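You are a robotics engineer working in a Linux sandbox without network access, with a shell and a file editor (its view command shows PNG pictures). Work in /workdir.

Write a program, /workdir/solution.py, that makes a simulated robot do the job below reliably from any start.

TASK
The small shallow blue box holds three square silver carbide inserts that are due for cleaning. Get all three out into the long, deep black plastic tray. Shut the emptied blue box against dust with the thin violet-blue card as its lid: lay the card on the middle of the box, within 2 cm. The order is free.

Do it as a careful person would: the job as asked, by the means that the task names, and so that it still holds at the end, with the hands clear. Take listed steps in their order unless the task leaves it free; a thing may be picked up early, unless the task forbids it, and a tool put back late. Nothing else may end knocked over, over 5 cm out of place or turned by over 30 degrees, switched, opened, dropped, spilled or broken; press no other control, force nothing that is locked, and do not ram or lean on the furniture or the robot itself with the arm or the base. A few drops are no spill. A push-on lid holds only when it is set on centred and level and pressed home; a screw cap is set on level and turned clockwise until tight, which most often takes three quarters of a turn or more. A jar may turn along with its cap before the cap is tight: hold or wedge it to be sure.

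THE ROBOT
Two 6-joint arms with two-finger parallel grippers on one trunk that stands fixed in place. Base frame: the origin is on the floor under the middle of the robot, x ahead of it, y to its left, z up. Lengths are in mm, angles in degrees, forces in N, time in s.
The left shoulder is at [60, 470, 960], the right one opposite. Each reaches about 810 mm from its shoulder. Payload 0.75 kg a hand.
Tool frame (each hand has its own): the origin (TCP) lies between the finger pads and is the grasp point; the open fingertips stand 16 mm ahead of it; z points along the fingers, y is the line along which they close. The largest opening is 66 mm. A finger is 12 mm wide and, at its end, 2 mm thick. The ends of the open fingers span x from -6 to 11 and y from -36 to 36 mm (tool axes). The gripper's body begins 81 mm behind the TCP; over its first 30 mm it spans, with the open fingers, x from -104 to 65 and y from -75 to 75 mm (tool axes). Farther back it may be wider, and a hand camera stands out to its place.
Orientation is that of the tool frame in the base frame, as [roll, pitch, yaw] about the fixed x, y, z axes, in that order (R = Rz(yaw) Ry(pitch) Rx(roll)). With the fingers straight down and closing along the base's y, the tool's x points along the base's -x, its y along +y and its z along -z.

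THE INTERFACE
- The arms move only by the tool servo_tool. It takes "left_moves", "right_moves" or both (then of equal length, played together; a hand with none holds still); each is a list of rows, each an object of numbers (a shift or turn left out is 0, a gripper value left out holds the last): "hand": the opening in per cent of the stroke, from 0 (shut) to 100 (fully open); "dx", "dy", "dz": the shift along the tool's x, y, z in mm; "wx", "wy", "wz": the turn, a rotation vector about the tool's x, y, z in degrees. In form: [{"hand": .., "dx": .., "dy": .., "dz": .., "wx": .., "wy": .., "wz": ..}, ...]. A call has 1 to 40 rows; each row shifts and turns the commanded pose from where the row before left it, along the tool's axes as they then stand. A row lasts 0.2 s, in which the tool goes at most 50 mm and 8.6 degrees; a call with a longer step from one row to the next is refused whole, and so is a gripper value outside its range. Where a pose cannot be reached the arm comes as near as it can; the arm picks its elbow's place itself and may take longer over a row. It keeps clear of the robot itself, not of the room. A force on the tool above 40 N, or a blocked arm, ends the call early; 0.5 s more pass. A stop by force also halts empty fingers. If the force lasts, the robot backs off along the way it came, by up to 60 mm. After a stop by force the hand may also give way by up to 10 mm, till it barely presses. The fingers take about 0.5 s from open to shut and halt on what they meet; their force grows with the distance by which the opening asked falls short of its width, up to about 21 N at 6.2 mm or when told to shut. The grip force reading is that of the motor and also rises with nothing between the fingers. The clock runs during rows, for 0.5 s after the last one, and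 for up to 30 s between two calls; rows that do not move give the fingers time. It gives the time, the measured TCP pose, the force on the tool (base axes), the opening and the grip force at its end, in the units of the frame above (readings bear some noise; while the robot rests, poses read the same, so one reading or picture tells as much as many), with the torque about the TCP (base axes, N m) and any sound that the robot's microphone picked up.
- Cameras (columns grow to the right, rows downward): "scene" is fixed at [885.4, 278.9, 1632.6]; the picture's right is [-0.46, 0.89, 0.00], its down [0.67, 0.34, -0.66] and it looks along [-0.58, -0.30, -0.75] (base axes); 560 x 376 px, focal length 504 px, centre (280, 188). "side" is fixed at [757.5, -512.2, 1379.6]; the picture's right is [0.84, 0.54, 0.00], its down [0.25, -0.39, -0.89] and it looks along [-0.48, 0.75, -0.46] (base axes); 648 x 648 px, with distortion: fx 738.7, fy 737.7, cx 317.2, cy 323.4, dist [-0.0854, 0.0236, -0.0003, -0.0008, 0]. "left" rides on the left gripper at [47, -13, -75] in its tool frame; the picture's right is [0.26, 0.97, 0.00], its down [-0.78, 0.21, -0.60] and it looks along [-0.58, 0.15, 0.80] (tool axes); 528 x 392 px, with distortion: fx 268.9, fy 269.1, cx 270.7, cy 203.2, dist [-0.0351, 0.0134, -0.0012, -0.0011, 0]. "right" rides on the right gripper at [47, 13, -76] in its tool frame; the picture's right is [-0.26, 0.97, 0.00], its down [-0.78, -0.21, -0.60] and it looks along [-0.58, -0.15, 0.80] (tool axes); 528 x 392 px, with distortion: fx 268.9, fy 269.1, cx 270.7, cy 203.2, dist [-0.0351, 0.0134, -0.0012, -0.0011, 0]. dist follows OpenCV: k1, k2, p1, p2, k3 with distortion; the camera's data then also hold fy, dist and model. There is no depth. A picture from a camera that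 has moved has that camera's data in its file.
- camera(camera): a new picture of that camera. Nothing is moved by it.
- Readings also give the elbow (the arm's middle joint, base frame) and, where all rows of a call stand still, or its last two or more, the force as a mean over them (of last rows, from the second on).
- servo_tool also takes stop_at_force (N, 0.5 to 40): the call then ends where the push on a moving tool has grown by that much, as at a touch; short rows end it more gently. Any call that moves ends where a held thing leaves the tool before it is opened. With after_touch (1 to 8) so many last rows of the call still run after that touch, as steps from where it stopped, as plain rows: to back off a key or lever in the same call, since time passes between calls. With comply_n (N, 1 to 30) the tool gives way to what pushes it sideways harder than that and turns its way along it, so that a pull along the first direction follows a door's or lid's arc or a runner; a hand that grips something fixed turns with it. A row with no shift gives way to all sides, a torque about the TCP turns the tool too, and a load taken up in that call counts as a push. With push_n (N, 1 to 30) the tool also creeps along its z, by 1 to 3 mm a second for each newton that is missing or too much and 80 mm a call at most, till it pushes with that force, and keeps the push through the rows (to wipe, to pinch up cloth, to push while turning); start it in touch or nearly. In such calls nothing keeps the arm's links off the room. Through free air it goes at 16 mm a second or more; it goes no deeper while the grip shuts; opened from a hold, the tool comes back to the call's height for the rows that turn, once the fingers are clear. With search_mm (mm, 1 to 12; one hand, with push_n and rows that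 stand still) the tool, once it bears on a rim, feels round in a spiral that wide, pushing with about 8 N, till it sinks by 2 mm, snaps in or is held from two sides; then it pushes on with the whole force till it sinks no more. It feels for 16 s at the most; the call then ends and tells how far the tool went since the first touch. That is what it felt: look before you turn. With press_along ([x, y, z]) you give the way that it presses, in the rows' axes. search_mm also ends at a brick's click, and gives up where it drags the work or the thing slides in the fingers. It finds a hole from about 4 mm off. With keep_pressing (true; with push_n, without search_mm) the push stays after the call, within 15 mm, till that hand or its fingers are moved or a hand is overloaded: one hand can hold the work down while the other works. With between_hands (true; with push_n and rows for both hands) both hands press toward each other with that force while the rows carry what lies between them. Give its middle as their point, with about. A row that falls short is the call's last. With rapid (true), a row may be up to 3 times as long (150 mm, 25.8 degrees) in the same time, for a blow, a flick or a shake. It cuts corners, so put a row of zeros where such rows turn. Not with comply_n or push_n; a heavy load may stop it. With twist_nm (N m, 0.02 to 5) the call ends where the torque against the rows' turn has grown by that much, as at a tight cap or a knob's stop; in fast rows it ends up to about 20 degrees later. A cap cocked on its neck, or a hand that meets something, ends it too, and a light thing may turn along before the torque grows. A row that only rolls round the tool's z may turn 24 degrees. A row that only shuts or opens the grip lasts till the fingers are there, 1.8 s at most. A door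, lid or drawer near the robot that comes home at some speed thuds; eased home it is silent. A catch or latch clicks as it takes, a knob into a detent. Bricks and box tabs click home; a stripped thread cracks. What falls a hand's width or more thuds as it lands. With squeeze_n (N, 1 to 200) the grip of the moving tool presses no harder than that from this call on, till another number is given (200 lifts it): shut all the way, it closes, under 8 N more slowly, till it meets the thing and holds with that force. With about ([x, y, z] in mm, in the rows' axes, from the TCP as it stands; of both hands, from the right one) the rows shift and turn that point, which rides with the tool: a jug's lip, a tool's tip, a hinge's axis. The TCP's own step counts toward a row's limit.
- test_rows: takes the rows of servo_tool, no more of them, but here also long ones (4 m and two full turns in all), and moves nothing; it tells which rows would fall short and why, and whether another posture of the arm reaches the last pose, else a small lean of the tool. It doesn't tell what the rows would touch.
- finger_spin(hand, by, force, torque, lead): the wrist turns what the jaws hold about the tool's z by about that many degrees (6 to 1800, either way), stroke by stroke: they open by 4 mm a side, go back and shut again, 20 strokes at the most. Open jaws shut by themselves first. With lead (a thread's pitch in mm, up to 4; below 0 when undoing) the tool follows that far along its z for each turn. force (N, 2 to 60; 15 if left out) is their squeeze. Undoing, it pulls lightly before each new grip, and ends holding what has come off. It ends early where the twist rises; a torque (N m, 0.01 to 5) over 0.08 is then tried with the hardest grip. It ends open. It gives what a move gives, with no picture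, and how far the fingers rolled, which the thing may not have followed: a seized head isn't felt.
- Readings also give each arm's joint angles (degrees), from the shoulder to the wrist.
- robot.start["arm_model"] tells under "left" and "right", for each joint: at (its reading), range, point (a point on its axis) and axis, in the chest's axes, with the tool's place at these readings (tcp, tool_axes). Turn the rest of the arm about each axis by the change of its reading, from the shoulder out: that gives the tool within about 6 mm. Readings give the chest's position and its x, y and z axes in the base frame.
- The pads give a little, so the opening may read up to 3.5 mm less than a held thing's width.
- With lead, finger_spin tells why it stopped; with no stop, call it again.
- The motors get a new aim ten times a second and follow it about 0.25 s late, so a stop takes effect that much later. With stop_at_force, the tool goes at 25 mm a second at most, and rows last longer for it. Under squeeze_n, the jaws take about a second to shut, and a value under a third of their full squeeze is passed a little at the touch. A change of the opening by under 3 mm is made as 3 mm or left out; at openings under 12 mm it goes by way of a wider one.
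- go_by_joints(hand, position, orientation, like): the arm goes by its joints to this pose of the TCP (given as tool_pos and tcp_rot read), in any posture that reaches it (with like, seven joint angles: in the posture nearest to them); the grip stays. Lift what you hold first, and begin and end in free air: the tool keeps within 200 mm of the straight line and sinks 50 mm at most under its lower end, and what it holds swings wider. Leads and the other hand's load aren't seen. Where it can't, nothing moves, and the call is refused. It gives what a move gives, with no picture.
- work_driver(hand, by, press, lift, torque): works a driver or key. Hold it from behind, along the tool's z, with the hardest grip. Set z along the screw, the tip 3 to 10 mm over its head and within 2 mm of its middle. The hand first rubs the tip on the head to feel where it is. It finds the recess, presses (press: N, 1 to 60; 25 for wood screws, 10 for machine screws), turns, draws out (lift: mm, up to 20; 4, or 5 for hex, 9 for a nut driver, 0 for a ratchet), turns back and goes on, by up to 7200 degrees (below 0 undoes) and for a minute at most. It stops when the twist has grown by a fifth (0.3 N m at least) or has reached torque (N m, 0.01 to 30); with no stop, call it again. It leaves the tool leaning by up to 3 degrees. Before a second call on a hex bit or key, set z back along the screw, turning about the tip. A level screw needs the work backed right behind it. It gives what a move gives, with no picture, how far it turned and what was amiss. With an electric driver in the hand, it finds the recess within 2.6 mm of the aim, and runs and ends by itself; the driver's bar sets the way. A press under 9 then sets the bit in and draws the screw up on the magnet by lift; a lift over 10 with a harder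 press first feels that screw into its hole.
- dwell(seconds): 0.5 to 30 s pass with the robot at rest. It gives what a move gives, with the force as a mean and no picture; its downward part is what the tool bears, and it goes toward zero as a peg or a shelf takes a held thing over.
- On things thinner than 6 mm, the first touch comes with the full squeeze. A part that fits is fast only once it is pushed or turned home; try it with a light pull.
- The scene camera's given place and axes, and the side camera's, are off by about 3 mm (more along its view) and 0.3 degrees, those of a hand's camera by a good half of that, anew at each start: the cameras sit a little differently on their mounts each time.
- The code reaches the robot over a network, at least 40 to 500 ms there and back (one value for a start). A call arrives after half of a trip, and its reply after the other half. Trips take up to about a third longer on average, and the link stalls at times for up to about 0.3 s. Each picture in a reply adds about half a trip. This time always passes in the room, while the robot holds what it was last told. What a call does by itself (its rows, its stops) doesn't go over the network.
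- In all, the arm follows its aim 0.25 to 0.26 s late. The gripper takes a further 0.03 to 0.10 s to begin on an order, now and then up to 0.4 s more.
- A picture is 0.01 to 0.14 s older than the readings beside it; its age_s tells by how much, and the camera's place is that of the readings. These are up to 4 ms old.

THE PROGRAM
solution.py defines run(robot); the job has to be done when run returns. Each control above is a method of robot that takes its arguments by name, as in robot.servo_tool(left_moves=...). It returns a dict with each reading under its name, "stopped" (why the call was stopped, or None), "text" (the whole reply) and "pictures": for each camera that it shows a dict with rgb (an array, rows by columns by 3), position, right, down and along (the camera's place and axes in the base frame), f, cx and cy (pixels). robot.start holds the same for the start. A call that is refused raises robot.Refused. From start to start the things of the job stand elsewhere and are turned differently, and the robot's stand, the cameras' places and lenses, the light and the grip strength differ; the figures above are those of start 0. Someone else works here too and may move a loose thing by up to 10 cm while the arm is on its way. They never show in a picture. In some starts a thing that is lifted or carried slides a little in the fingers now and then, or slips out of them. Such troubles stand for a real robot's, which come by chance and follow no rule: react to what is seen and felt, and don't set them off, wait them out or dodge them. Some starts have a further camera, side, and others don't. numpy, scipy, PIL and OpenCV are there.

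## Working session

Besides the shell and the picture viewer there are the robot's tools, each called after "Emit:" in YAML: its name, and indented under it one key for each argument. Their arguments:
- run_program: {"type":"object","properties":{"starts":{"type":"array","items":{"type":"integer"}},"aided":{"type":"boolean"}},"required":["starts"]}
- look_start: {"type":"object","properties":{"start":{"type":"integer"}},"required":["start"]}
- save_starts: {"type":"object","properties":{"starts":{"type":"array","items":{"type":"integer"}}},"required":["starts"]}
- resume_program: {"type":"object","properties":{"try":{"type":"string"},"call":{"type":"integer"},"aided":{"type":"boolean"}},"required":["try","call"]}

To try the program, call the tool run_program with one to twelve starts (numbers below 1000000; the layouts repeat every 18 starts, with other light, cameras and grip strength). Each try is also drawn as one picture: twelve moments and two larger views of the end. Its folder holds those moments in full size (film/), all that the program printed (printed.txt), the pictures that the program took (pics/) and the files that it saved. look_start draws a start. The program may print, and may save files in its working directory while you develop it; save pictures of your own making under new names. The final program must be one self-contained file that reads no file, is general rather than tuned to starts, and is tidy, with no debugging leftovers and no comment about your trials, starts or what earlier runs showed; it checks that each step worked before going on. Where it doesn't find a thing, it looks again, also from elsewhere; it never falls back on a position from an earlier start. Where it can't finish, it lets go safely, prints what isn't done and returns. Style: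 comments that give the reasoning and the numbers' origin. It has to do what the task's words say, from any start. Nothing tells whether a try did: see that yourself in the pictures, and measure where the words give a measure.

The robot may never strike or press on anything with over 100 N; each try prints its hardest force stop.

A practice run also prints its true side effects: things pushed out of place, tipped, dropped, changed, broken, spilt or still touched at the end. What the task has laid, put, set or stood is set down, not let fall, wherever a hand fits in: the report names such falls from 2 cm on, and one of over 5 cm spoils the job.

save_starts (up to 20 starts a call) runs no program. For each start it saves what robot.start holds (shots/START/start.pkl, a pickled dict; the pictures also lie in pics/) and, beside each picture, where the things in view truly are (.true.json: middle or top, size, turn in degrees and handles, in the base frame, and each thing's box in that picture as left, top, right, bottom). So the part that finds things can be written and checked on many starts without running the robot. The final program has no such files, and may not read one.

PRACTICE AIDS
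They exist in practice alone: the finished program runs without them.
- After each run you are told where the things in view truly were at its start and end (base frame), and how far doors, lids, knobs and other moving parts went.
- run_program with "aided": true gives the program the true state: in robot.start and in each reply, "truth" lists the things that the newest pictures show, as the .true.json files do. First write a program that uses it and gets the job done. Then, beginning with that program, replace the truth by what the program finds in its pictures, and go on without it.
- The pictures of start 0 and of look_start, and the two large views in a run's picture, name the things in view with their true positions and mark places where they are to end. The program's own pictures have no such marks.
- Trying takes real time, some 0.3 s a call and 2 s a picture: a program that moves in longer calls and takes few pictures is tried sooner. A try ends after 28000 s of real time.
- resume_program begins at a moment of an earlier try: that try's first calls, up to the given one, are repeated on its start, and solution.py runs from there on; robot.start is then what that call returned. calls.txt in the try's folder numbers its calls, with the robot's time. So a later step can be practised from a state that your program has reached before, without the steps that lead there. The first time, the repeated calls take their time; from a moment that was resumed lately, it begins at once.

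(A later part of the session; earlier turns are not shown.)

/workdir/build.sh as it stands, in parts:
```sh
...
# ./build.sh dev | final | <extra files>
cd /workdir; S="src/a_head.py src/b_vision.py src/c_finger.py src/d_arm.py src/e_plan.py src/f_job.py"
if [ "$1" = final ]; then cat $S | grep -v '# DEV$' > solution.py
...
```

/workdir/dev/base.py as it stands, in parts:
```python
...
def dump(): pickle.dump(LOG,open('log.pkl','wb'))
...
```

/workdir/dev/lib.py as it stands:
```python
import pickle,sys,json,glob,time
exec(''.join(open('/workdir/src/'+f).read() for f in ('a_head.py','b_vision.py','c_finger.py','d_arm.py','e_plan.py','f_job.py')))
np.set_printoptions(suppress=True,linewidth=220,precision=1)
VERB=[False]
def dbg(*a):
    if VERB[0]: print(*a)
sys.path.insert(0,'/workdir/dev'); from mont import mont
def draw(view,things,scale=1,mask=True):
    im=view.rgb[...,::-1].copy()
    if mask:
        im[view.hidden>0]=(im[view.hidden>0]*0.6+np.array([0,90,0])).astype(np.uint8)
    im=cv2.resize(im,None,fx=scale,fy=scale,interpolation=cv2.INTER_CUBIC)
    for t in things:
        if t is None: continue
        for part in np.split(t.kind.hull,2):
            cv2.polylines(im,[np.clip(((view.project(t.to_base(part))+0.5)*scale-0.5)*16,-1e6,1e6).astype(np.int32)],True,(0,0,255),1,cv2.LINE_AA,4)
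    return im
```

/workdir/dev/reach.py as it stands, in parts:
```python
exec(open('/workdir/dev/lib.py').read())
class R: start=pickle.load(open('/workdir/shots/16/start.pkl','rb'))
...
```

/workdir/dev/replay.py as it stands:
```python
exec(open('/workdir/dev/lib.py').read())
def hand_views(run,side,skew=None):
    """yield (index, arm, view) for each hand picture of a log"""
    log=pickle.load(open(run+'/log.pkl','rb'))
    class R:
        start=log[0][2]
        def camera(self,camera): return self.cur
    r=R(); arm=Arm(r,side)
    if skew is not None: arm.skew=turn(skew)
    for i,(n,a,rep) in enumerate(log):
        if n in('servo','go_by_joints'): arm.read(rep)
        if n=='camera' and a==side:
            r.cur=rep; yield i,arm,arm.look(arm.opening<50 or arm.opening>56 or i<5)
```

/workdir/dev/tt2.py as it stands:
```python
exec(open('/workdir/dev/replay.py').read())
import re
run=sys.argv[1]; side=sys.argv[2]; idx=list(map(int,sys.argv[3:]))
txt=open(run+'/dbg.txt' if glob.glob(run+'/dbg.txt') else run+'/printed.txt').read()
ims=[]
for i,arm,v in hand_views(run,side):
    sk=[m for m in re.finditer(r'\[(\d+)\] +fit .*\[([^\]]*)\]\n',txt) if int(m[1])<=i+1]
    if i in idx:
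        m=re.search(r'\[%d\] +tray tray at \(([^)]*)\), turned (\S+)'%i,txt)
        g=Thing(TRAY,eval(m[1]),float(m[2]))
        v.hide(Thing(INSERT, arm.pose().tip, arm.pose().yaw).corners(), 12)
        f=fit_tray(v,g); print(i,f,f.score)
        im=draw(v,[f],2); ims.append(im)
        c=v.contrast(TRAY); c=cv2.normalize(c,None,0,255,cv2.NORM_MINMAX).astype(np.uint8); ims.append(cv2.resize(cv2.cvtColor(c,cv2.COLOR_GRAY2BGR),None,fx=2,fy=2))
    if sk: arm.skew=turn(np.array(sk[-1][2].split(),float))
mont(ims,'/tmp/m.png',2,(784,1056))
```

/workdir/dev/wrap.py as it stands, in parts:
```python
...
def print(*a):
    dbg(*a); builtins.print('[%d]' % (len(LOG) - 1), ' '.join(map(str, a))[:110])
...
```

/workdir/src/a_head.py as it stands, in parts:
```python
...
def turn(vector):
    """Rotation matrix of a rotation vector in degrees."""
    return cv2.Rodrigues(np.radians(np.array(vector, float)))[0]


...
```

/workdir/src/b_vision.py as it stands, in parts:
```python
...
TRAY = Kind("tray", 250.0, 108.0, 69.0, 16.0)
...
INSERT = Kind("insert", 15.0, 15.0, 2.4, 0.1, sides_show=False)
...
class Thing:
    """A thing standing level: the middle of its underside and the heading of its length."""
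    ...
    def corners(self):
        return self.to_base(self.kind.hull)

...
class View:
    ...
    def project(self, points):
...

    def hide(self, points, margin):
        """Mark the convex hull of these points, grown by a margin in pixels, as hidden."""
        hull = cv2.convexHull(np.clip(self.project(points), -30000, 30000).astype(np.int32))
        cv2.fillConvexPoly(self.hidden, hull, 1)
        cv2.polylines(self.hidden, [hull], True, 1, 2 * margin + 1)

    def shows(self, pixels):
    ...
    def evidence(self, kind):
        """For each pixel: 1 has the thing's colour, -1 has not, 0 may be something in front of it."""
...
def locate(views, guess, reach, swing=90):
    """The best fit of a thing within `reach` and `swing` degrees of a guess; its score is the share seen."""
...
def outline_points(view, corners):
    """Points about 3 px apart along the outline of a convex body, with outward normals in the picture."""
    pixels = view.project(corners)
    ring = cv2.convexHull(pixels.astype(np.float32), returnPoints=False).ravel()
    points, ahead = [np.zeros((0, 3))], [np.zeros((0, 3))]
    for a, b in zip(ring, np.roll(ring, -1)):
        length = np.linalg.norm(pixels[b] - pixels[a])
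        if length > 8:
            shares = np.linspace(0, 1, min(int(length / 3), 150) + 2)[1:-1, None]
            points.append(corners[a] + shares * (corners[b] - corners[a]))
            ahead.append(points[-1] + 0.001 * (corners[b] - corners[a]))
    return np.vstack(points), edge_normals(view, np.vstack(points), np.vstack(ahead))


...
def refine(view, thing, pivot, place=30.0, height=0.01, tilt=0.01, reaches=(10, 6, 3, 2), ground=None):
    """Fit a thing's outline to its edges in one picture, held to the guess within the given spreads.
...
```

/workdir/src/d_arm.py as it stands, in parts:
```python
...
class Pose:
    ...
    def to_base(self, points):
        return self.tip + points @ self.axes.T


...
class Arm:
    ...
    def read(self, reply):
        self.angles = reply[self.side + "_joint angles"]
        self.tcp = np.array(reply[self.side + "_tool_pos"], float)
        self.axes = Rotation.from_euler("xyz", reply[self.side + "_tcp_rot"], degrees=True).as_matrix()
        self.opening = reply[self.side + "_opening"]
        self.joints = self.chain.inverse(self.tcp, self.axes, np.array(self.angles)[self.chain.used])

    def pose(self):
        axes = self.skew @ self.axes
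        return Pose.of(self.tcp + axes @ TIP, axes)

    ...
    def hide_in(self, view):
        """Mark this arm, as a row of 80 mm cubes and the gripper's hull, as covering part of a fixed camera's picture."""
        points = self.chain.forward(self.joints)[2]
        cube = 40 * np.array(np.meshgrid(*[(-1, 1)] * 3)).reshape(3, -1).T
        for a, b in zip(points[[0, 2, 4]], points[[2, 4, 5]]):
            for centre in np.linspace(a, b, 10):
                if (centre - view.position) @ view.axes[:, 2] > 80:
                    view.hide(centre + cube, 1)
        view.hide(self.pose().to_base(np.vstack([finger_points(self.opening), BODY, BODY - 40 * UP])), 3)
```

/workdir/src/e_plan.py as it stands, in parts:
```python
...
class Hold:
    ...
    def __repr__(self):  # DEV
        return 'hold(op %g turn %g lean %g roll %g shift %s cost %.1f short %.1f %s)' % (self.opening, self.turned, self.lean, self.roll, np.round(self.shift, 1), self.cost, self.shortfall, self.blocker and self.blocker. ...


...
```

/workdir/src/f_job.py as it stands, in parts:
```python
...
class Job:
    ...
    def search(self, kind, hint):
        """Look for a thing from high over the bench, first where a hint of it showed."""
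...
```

View /tmp/m.png

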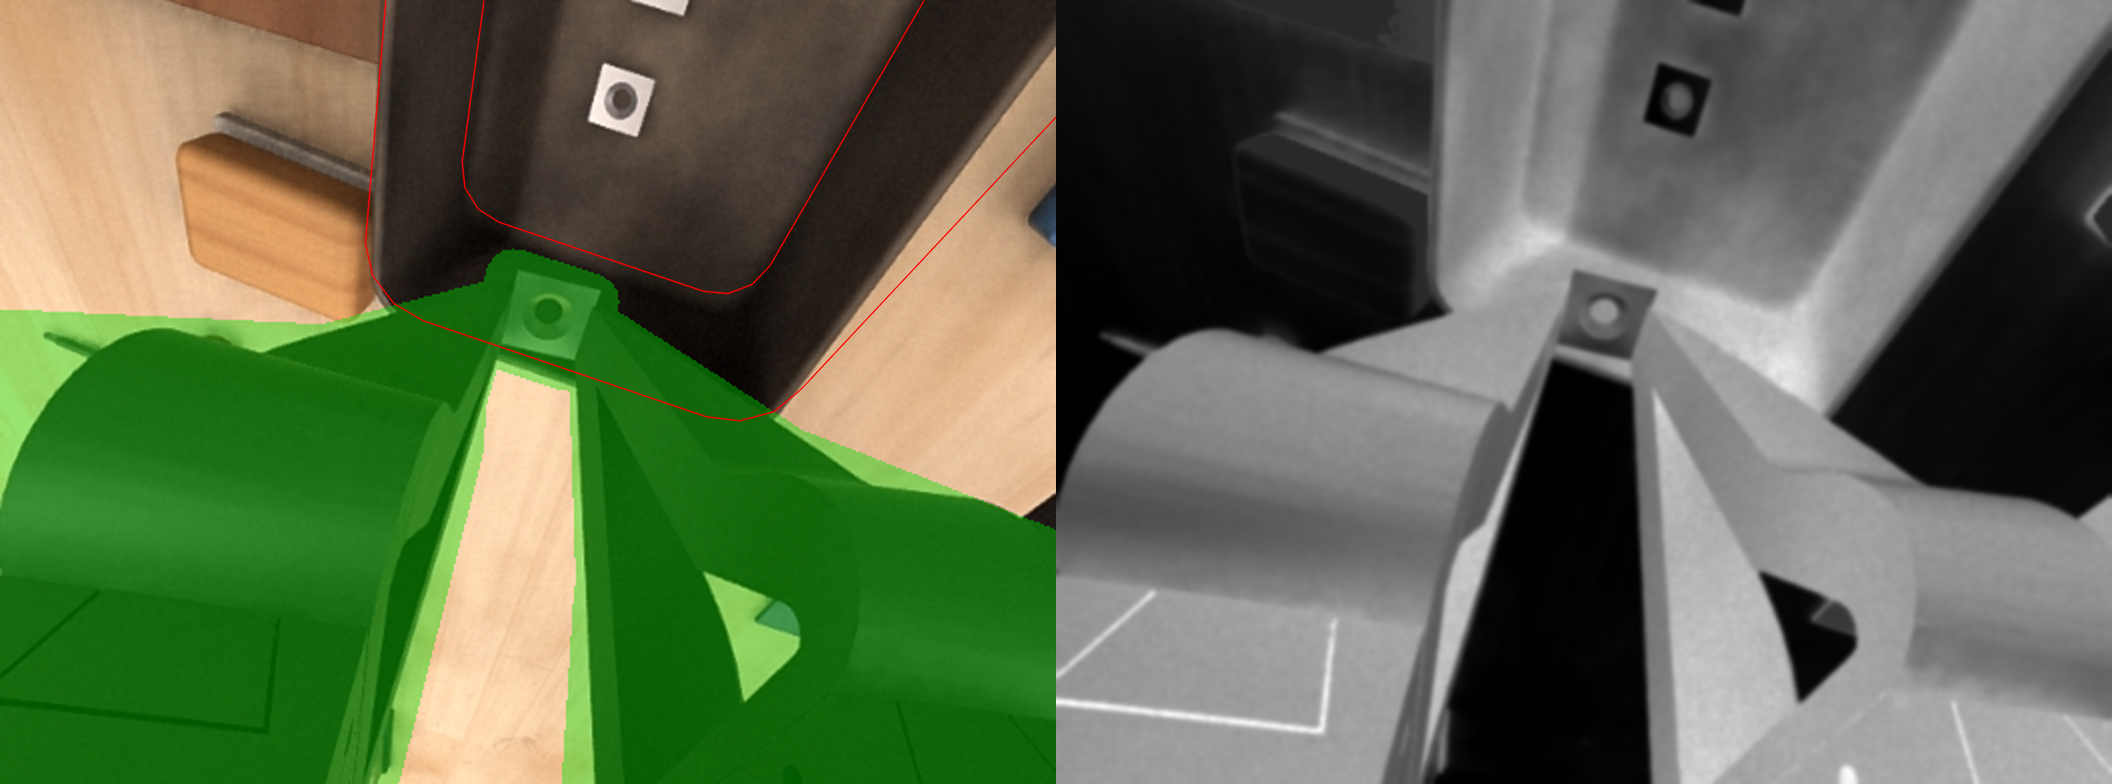

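```bash
cd /workdir && python3 - <<'E'
def sub(path, old, new):
    s=open(path).read(); assert s.count(old)==1,(path,old,s.count(old)); open(path,'w').write(s.replace(old,new))
b='src/b_vision.py'
sub(b,'''    def hide(self, points, margin):
        """Mark the convex hull of these points, grown by a margin in pixels, as hidden."""
        hull = cv2.convexHull(np.clip(self.project(points), -30000, 30000).astype(np.int32))
        cv2.fillConvexPoly(self.hidden, hull, 1)
        cv2.polylines(self.hidden, [hull], True, 1, 2 * margin + 1)
''','''    def in_front(self, points):
        """Corners of the points' convex hull, cut off 10 mm ahead of the camera: nothing behind it has a pixel."""
        depth = (points - self.position) @ self.axes[:, 2] - 10
        ahead = depth > 0
        share = depth[ahead, None] / (depth[ahead, None] - depth[~ahead])
        cuts = points[ahead, None] + share[..., None] * (points[~ahead] - points[ahead, None])
        return np.vstack([points[ahead], cuts.reshape(-1, 3)])

    def hide(self, points, margin):
        """Mark the convex hull of these points, grown by a margin in pixels, as hidden."""
        pixels = self.project(self.in_front(points))
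        if len(pixels):
            hull = cv2.convexHull(pixels.astype(np.int32))
            cv2.fillConvexPoly(self.hidden, hull, 1)
            cv2.polylines(self.hidden, [hull], True, 1, 2 * margin + 1)
''')
sub(b,'''    pixels = view.project(corners)
    ring = cv2.convexHull(pixels.astype(np.float32), returnPoints=False).ravel()
''','''    corners = view.in_front(corners)
    pixels = view.project(corners)
    ring = cv2.convexHull(pixels.astype(np.float32), returnPoints=False).ravel() if len(pixels) else []
''')
d='src/d_arm.py'
sub(d,'''                if (centre - view.position) @ view.axes[:, 2] > 80:
                    view.hide(centre + cube, 1)
''','''                view.hide(centre + cube, 1)
''')
s=open('dev/lib.py').read()
s=s.replace("""        for part in np.split(t.kind.hull,2):
            cv2.polylines(im,[np.clip(((view.project(t.to_base(part))+0.5)*scale-0.5)*16,-1e6,1e6).astype(np.int32)],True,(0,0,255),1,cv2.LINE_AA,4)
""","""        for part in np.split(t.kind.hull,2):
            pts=t.to_base(np.concatenate([np.linspace(a,b,30) for a,b in zip(part,np.roll(part,-1,0))]))
            for p in (view.project(pts[(pts-view.position)@view.axes[:,2]>10])+0.5)*scale-0.5:
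                if abs(p).max()<1e4: cv2.circle(im,tuple(np.round(p).astype(int).tolist()),1,(0,0,255),-1)
""")
open('dev/lib.py','w').write(s)
E
python3 dev/tt2.py runs/010_start14 left 88 92 27 40 71 8;  python3 dev/tt2.py runs/010_start11 right 9 28 38 58 71 100 102 104;  python3 dev/tt2.py runs/010_start14 left 88 71
python3 - <<'E'
import pickle,glob,numpy as np
R=[]
for f in glob.glob('/workdir/runs/01*/log.pkl')+glob.glob('/workdir/runs/009*/log.pkl'):
    for n,a,r in pickle.load(open(f,'rb')):
        if n=='servo':
            s='left' if 'left_moves' in a[1] else 'right'
            R.append((r[s+'_joint angles'][3],np.linalg.norm(r[s+'_ft_force']),bool(r['stopped']) and 'force' in r['stopped']))
R=np.array(R)
for lo in range(24,80,4):
    m=(R[:,0]>=lo)&(R[:,0]<lo+4)
    if m.any(): print(lo,m.sum(),np.percentile(R[m,1],[50,90,100]).round(0),R[m,2].sum())
E
```

```text
8 tray at (478.6, 10.1, 880.4), turned -93.5 0.7682926829268293
27 tray at (475.2, 5.5, 880.8), turned -92.9 0.7833333333333333
40 tray at (475.8, 5.7, 880.8), turned -93.1 0.7058823529411765
71 tray at (474.6, 5.3, 880.6), turned -92.8 0.7526315789473684
88 tray at (471.1, 1.8, 880.8), turned -92.3 0.48387096774193544
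92 tray at (471.4, 1.4, 880.8), turned -92.0 0.4035874439461883
9 tray at (514.0, -16.7, 878.7), turned -92.3 0.8121212121212121
28 tray at (510.5, -13.9, 879.2), turned -91.2 0.6761904761904762
38 tray at (515.9, -16.9, 879.5), turned -92.3 0.7088607594936709
58 tray at (506.8, -17.8, 878.1), turned -92.0 0.6456692913385826
71 tray at (513.5, -14.6, 878.1), turned -92.5 0.803921568627451
100 tray at (513.2, -17.9, 879.5), turned -92.6 0.7277777777777777
102 tray at (514.5, -18.0, 879.5), turned -93.9 0.7005988023952096
104 tray at (504.1, -15.3, 879.5), turned -92.3 0.7948717948717948
71 tray at (474.6, 5.3, 880.6), turned -92.8 0.7526315789473684
88 tray at (471.1, 1.8, 880.8), turned -92.3 0.48387096774193544
32 3 [18. 29. 32.] 0.0
36 412 [22. 35. 40.] 3.0
40 214 [19. 34. 38.] 0.0
44 257 [24. 33. 36.] 0.0
48 390 [21. 31. 35.] 0.0
52 433 [15. 29. 34.] 0.0
56 326 [11. 24. 31.] 0.0
60 121 [ 9. 24. 29.] 0.0
64 161 [11. 23. 28.] 0.0
68 109 [ 9. 20. 26.] 0.0
72 32 [ 9. 21. 24.] 0.0
76 45 [10. 20. 22.] 0.0
```

View /tmp/m.png

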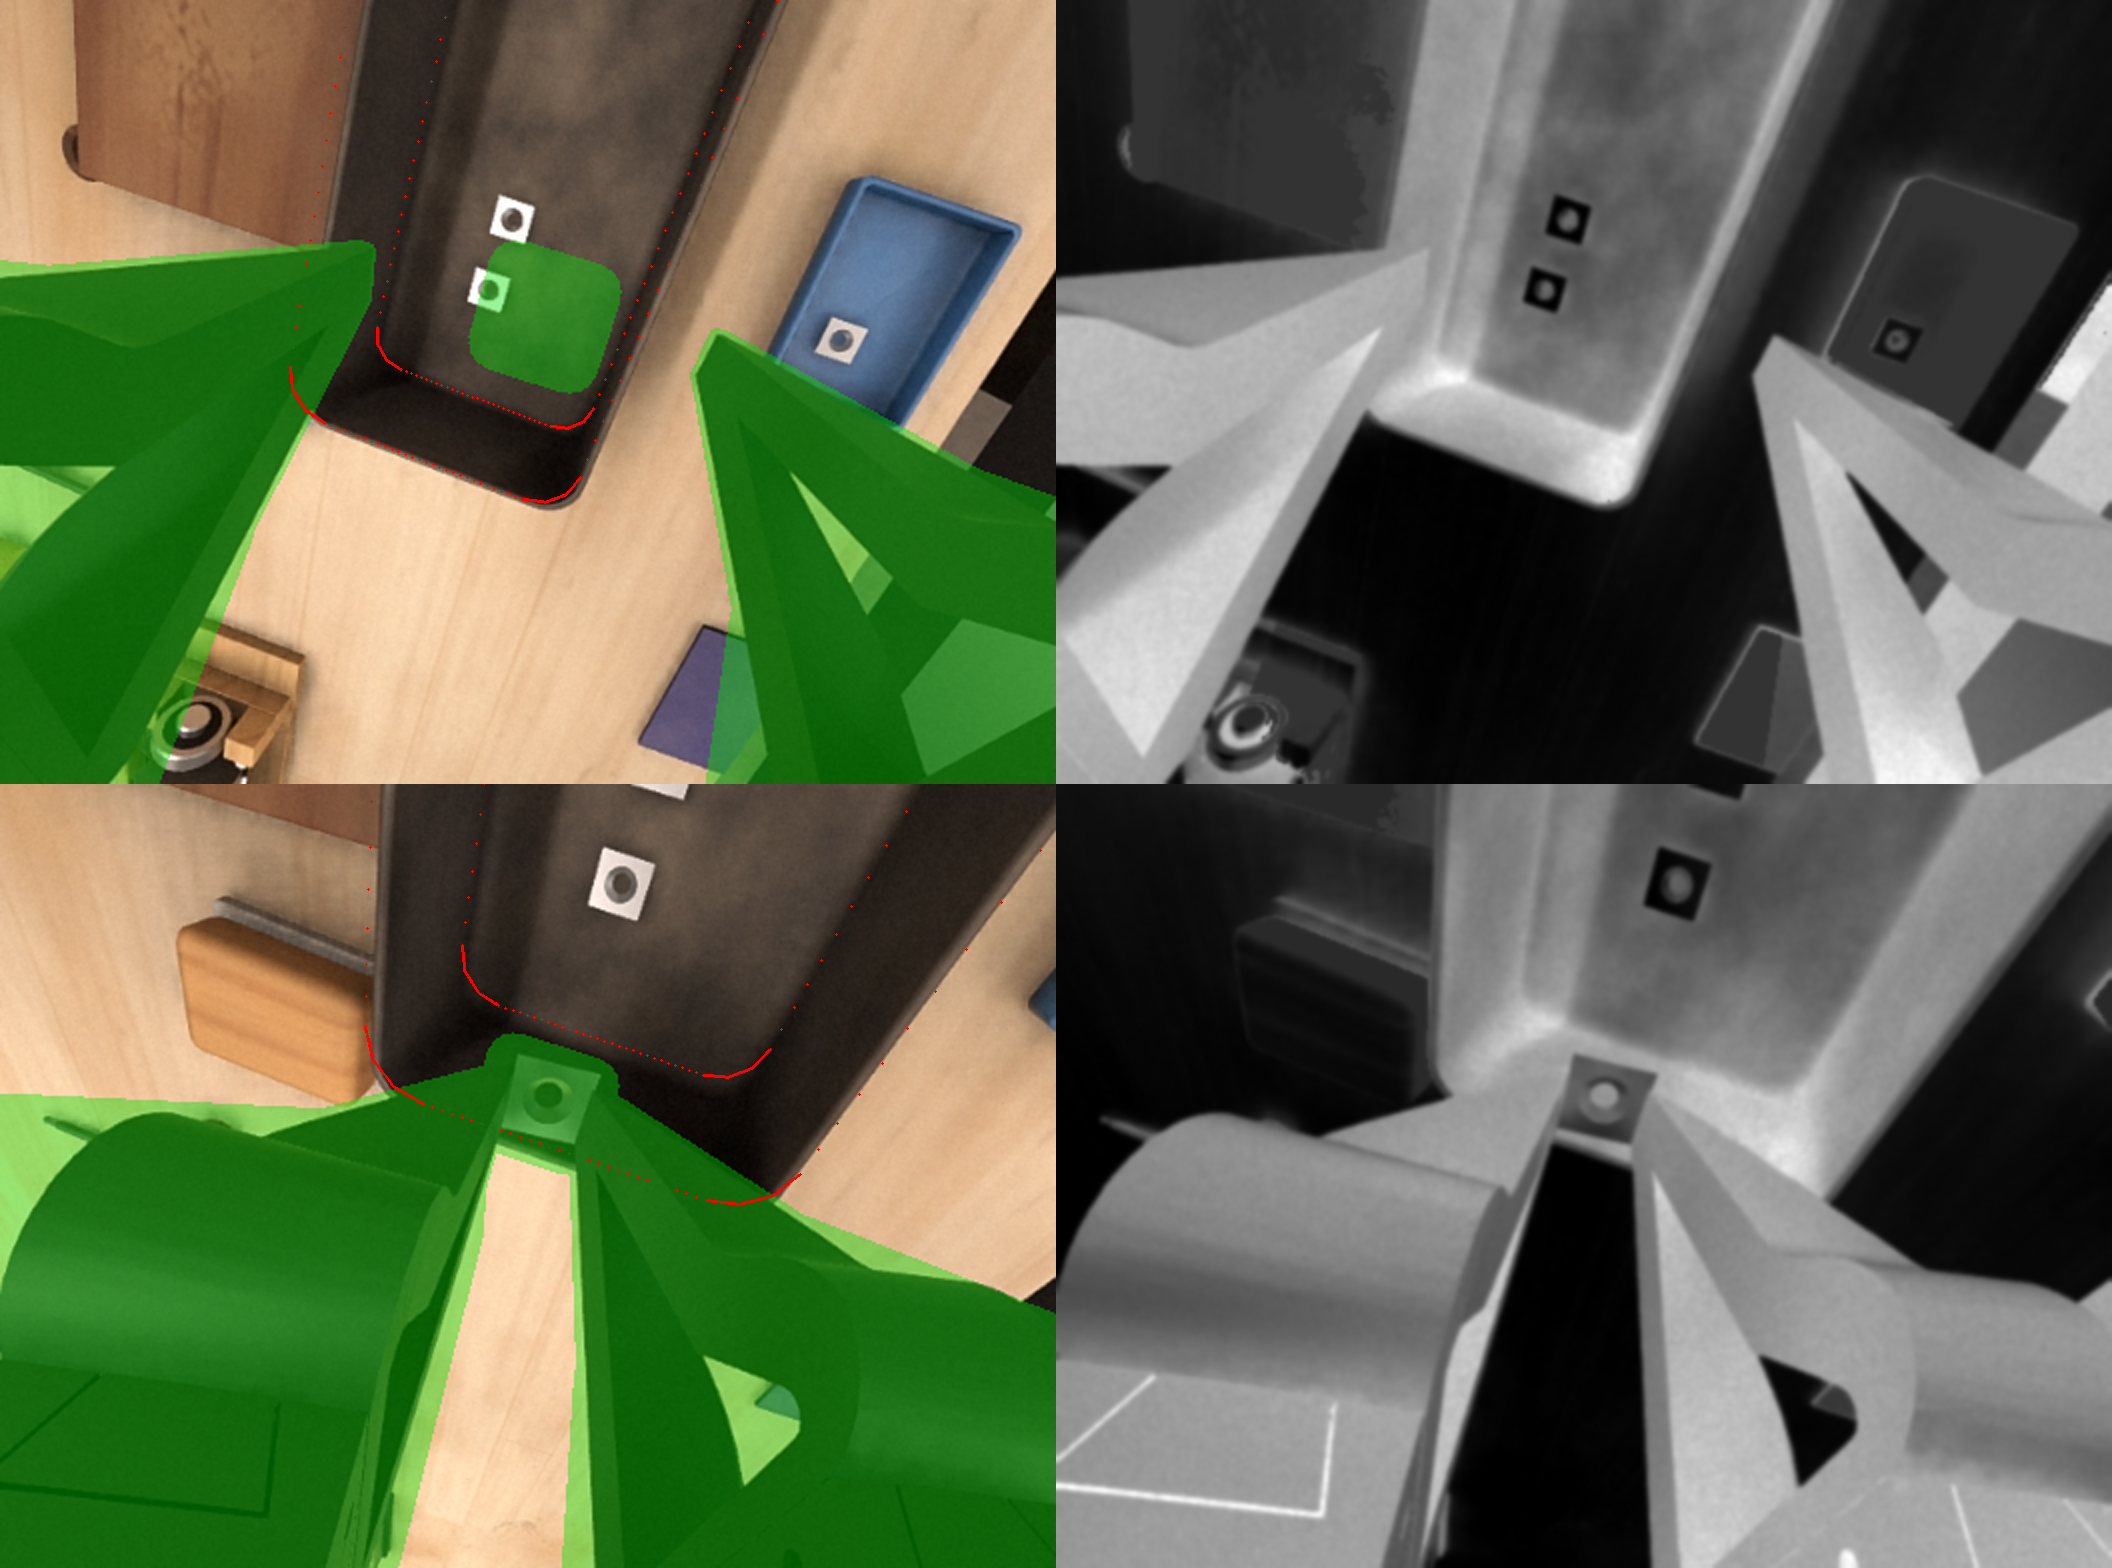

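```bash
cd /workdir && nproc && cat > dev/tt3.py <<'E'
exec(open('/workdir/dev/replay.py').read())
import re,os
from multiprocessing import Pool
def collect(run):
    txt=open(run+'/dbg.txt' if glob.glob(run+'/dbg.txt') else run+'/printed.txt').read(); out=[]
    log=pickle.load(open(run+'/log.pkl','rb'))
    for side in ('left','right'):
        for i,arm,v in hand_views(run,side):
            m=re.search(r'\[%d\] +tray tray at \(([^)]*)\), turned (\S+) (\S+)'%i,txt)
            if m and len(out)<12:
                if arm.opening<18: v.hide(Thing(INSERT, arm.pose().tip, arm.pose().yaw).corners(), 12)
                out.append((run,i,side,v,Thing(TRAY,eval(m[1]),float(m[2])),arm.tcp.copy(),arm.opening))
            m=re.search(r'\[%d\] +fit .*\[([^\]]*)\]\n'%i,txt)
            if m: arm.skew=turn(np.array(m[1].split(),float))
    return out
if __name__=='__main__':
    with Pool(4) as p: D=sum(p.map(collect,sorted(glob.glob('runs/009*')+glob.glob('runs/010*'))),[])
    pickle.dump(D,open('/tmp/trayviews.pkl','wb')); print(len(D))
E
time python3 dev/tt3.py
cat > dev/tt4.py <<'E'
exec(open('/workdir/dev/lib.py').read())
from multiprocessing import Pool
cv2.setNumThreads(1)
D=pickle.load(open('/tmp/trayviews.pkl','rb'))
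def one(a):
    k,low,h,t=a; run,i,side,v,g,tcp,op=D[k]
    value=v.smooth.max(2); top=np.percentile(value,98)
    value=np.where(v.evidence(TRAY)>=0,np.maximum(value,low*top),np.maximum(value,0.6*top))
    im=cv2.GaussianBlur(-100*np.log(value+10),(0,0),0.7); v.contrast=lambda *a:im
    rough=locate([v],g,30,6)
    starts=[Thing(TRAY,rough.to_base([0,s,0]),g.yaw+w) for s in (0,5,-5) for w in (0,3,-3)]
    f=max((refine(v,s,tcp,place=5.0,height=h,tilt=t,reaches=(12,7,4,3))[0] for s in starts),key=lambda f:f.score)
    return f.score,f.foot[2]-g.foot[2],f.foot[0],f.foot[1],f.yaw
for low,h,t in eval(sys.argv[1]):
    with Pool(4) as p: R=np.array(p.map(one,[(k,low,h,t) for k in range(len(D))]))
    dev=[]
    for key in set((d[0],d[2]) for d in D):
        m=np.array([(d[0],d[2])==key for d in D])
        if m.sum()>3: dev.append(np.abs(R[m,2:]-np.median(R[m,2:],0)))
    dev=np.vstack(dev)
    print(low,h,t,'score',np.percentile(R[:,0],[0,2,10,50]).round(2).tolist(),'dz',np.percentile(R[:,1],[5,50,95]),'dev',np.percentile(dev,[50,90,98],axis=0).tolist().__repr__()[:0],np.percentile(dev,[50,90,98],axis=0).T.round(1).tolist())
E
time python3 dev/tt4.py "[(0,.01,.01),(0.3,.01,.01),(0,4,.7),(0.2,4,.7),(0.3,4,.7),(0.4,4,.7)]"
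```

```text
2
167
0 0.01 0.01 score [0.41, 0.46, 0.61, 0.74] dz [-0. -0.  0.] dev  [[1.5, 4.8, 7.9], [1.0, 4.0, 10.4], [0.3, 1.0, 2.0]]
0.3 0.01 0.01 score [0.43, 0.46, 0.59, 0.76] dz [-0. -0.  0.] dev  [[1.4, 4.3, 6.7], [0.9, 3.6, 11.9], [0.2, 0.9, 1.4]]
0 4 0.7 score [0.64, 0.69, 0.79, 0.94] dz [-8.4 -3.1  1.7] dev  [[1.5, 4.7, 8.2], [1.3, 4.9, 9.2], [0.2, 0.6, 1.1]]
0.2 4 0.7 score [0.61, 0.67, 0.78, 0.93] dz [-8.2 -3.   1.2] dev  [[1.5, 4.8, 8.1], [1.3, 4.9, 8.5], [0.2, 0.5, 0.9]]
0.3 4 0.7 score [0.59, 0.64, 0.75, 0.9] dz [-6.7 -1.9  3.8] dev  [[1.6, 4.5, 7.1], [1.4, 4.5, 10.1], [0.1, 0.6, 1.0]]
0.4 4 0.7 score [0.62, 0.64, 0.72, 0.85] dz [-2.4 -0.1  6.2] dev  [[1.6, 4.9, 7.4], [0.9, 4.9, 8.8], [0.2, 0.8, 1.3]]
real	0m9.890s
user	0m16.359s
sys	0m2.584s

real	1m48.277s
user	3m26.397s
sys	0m6.853s
```

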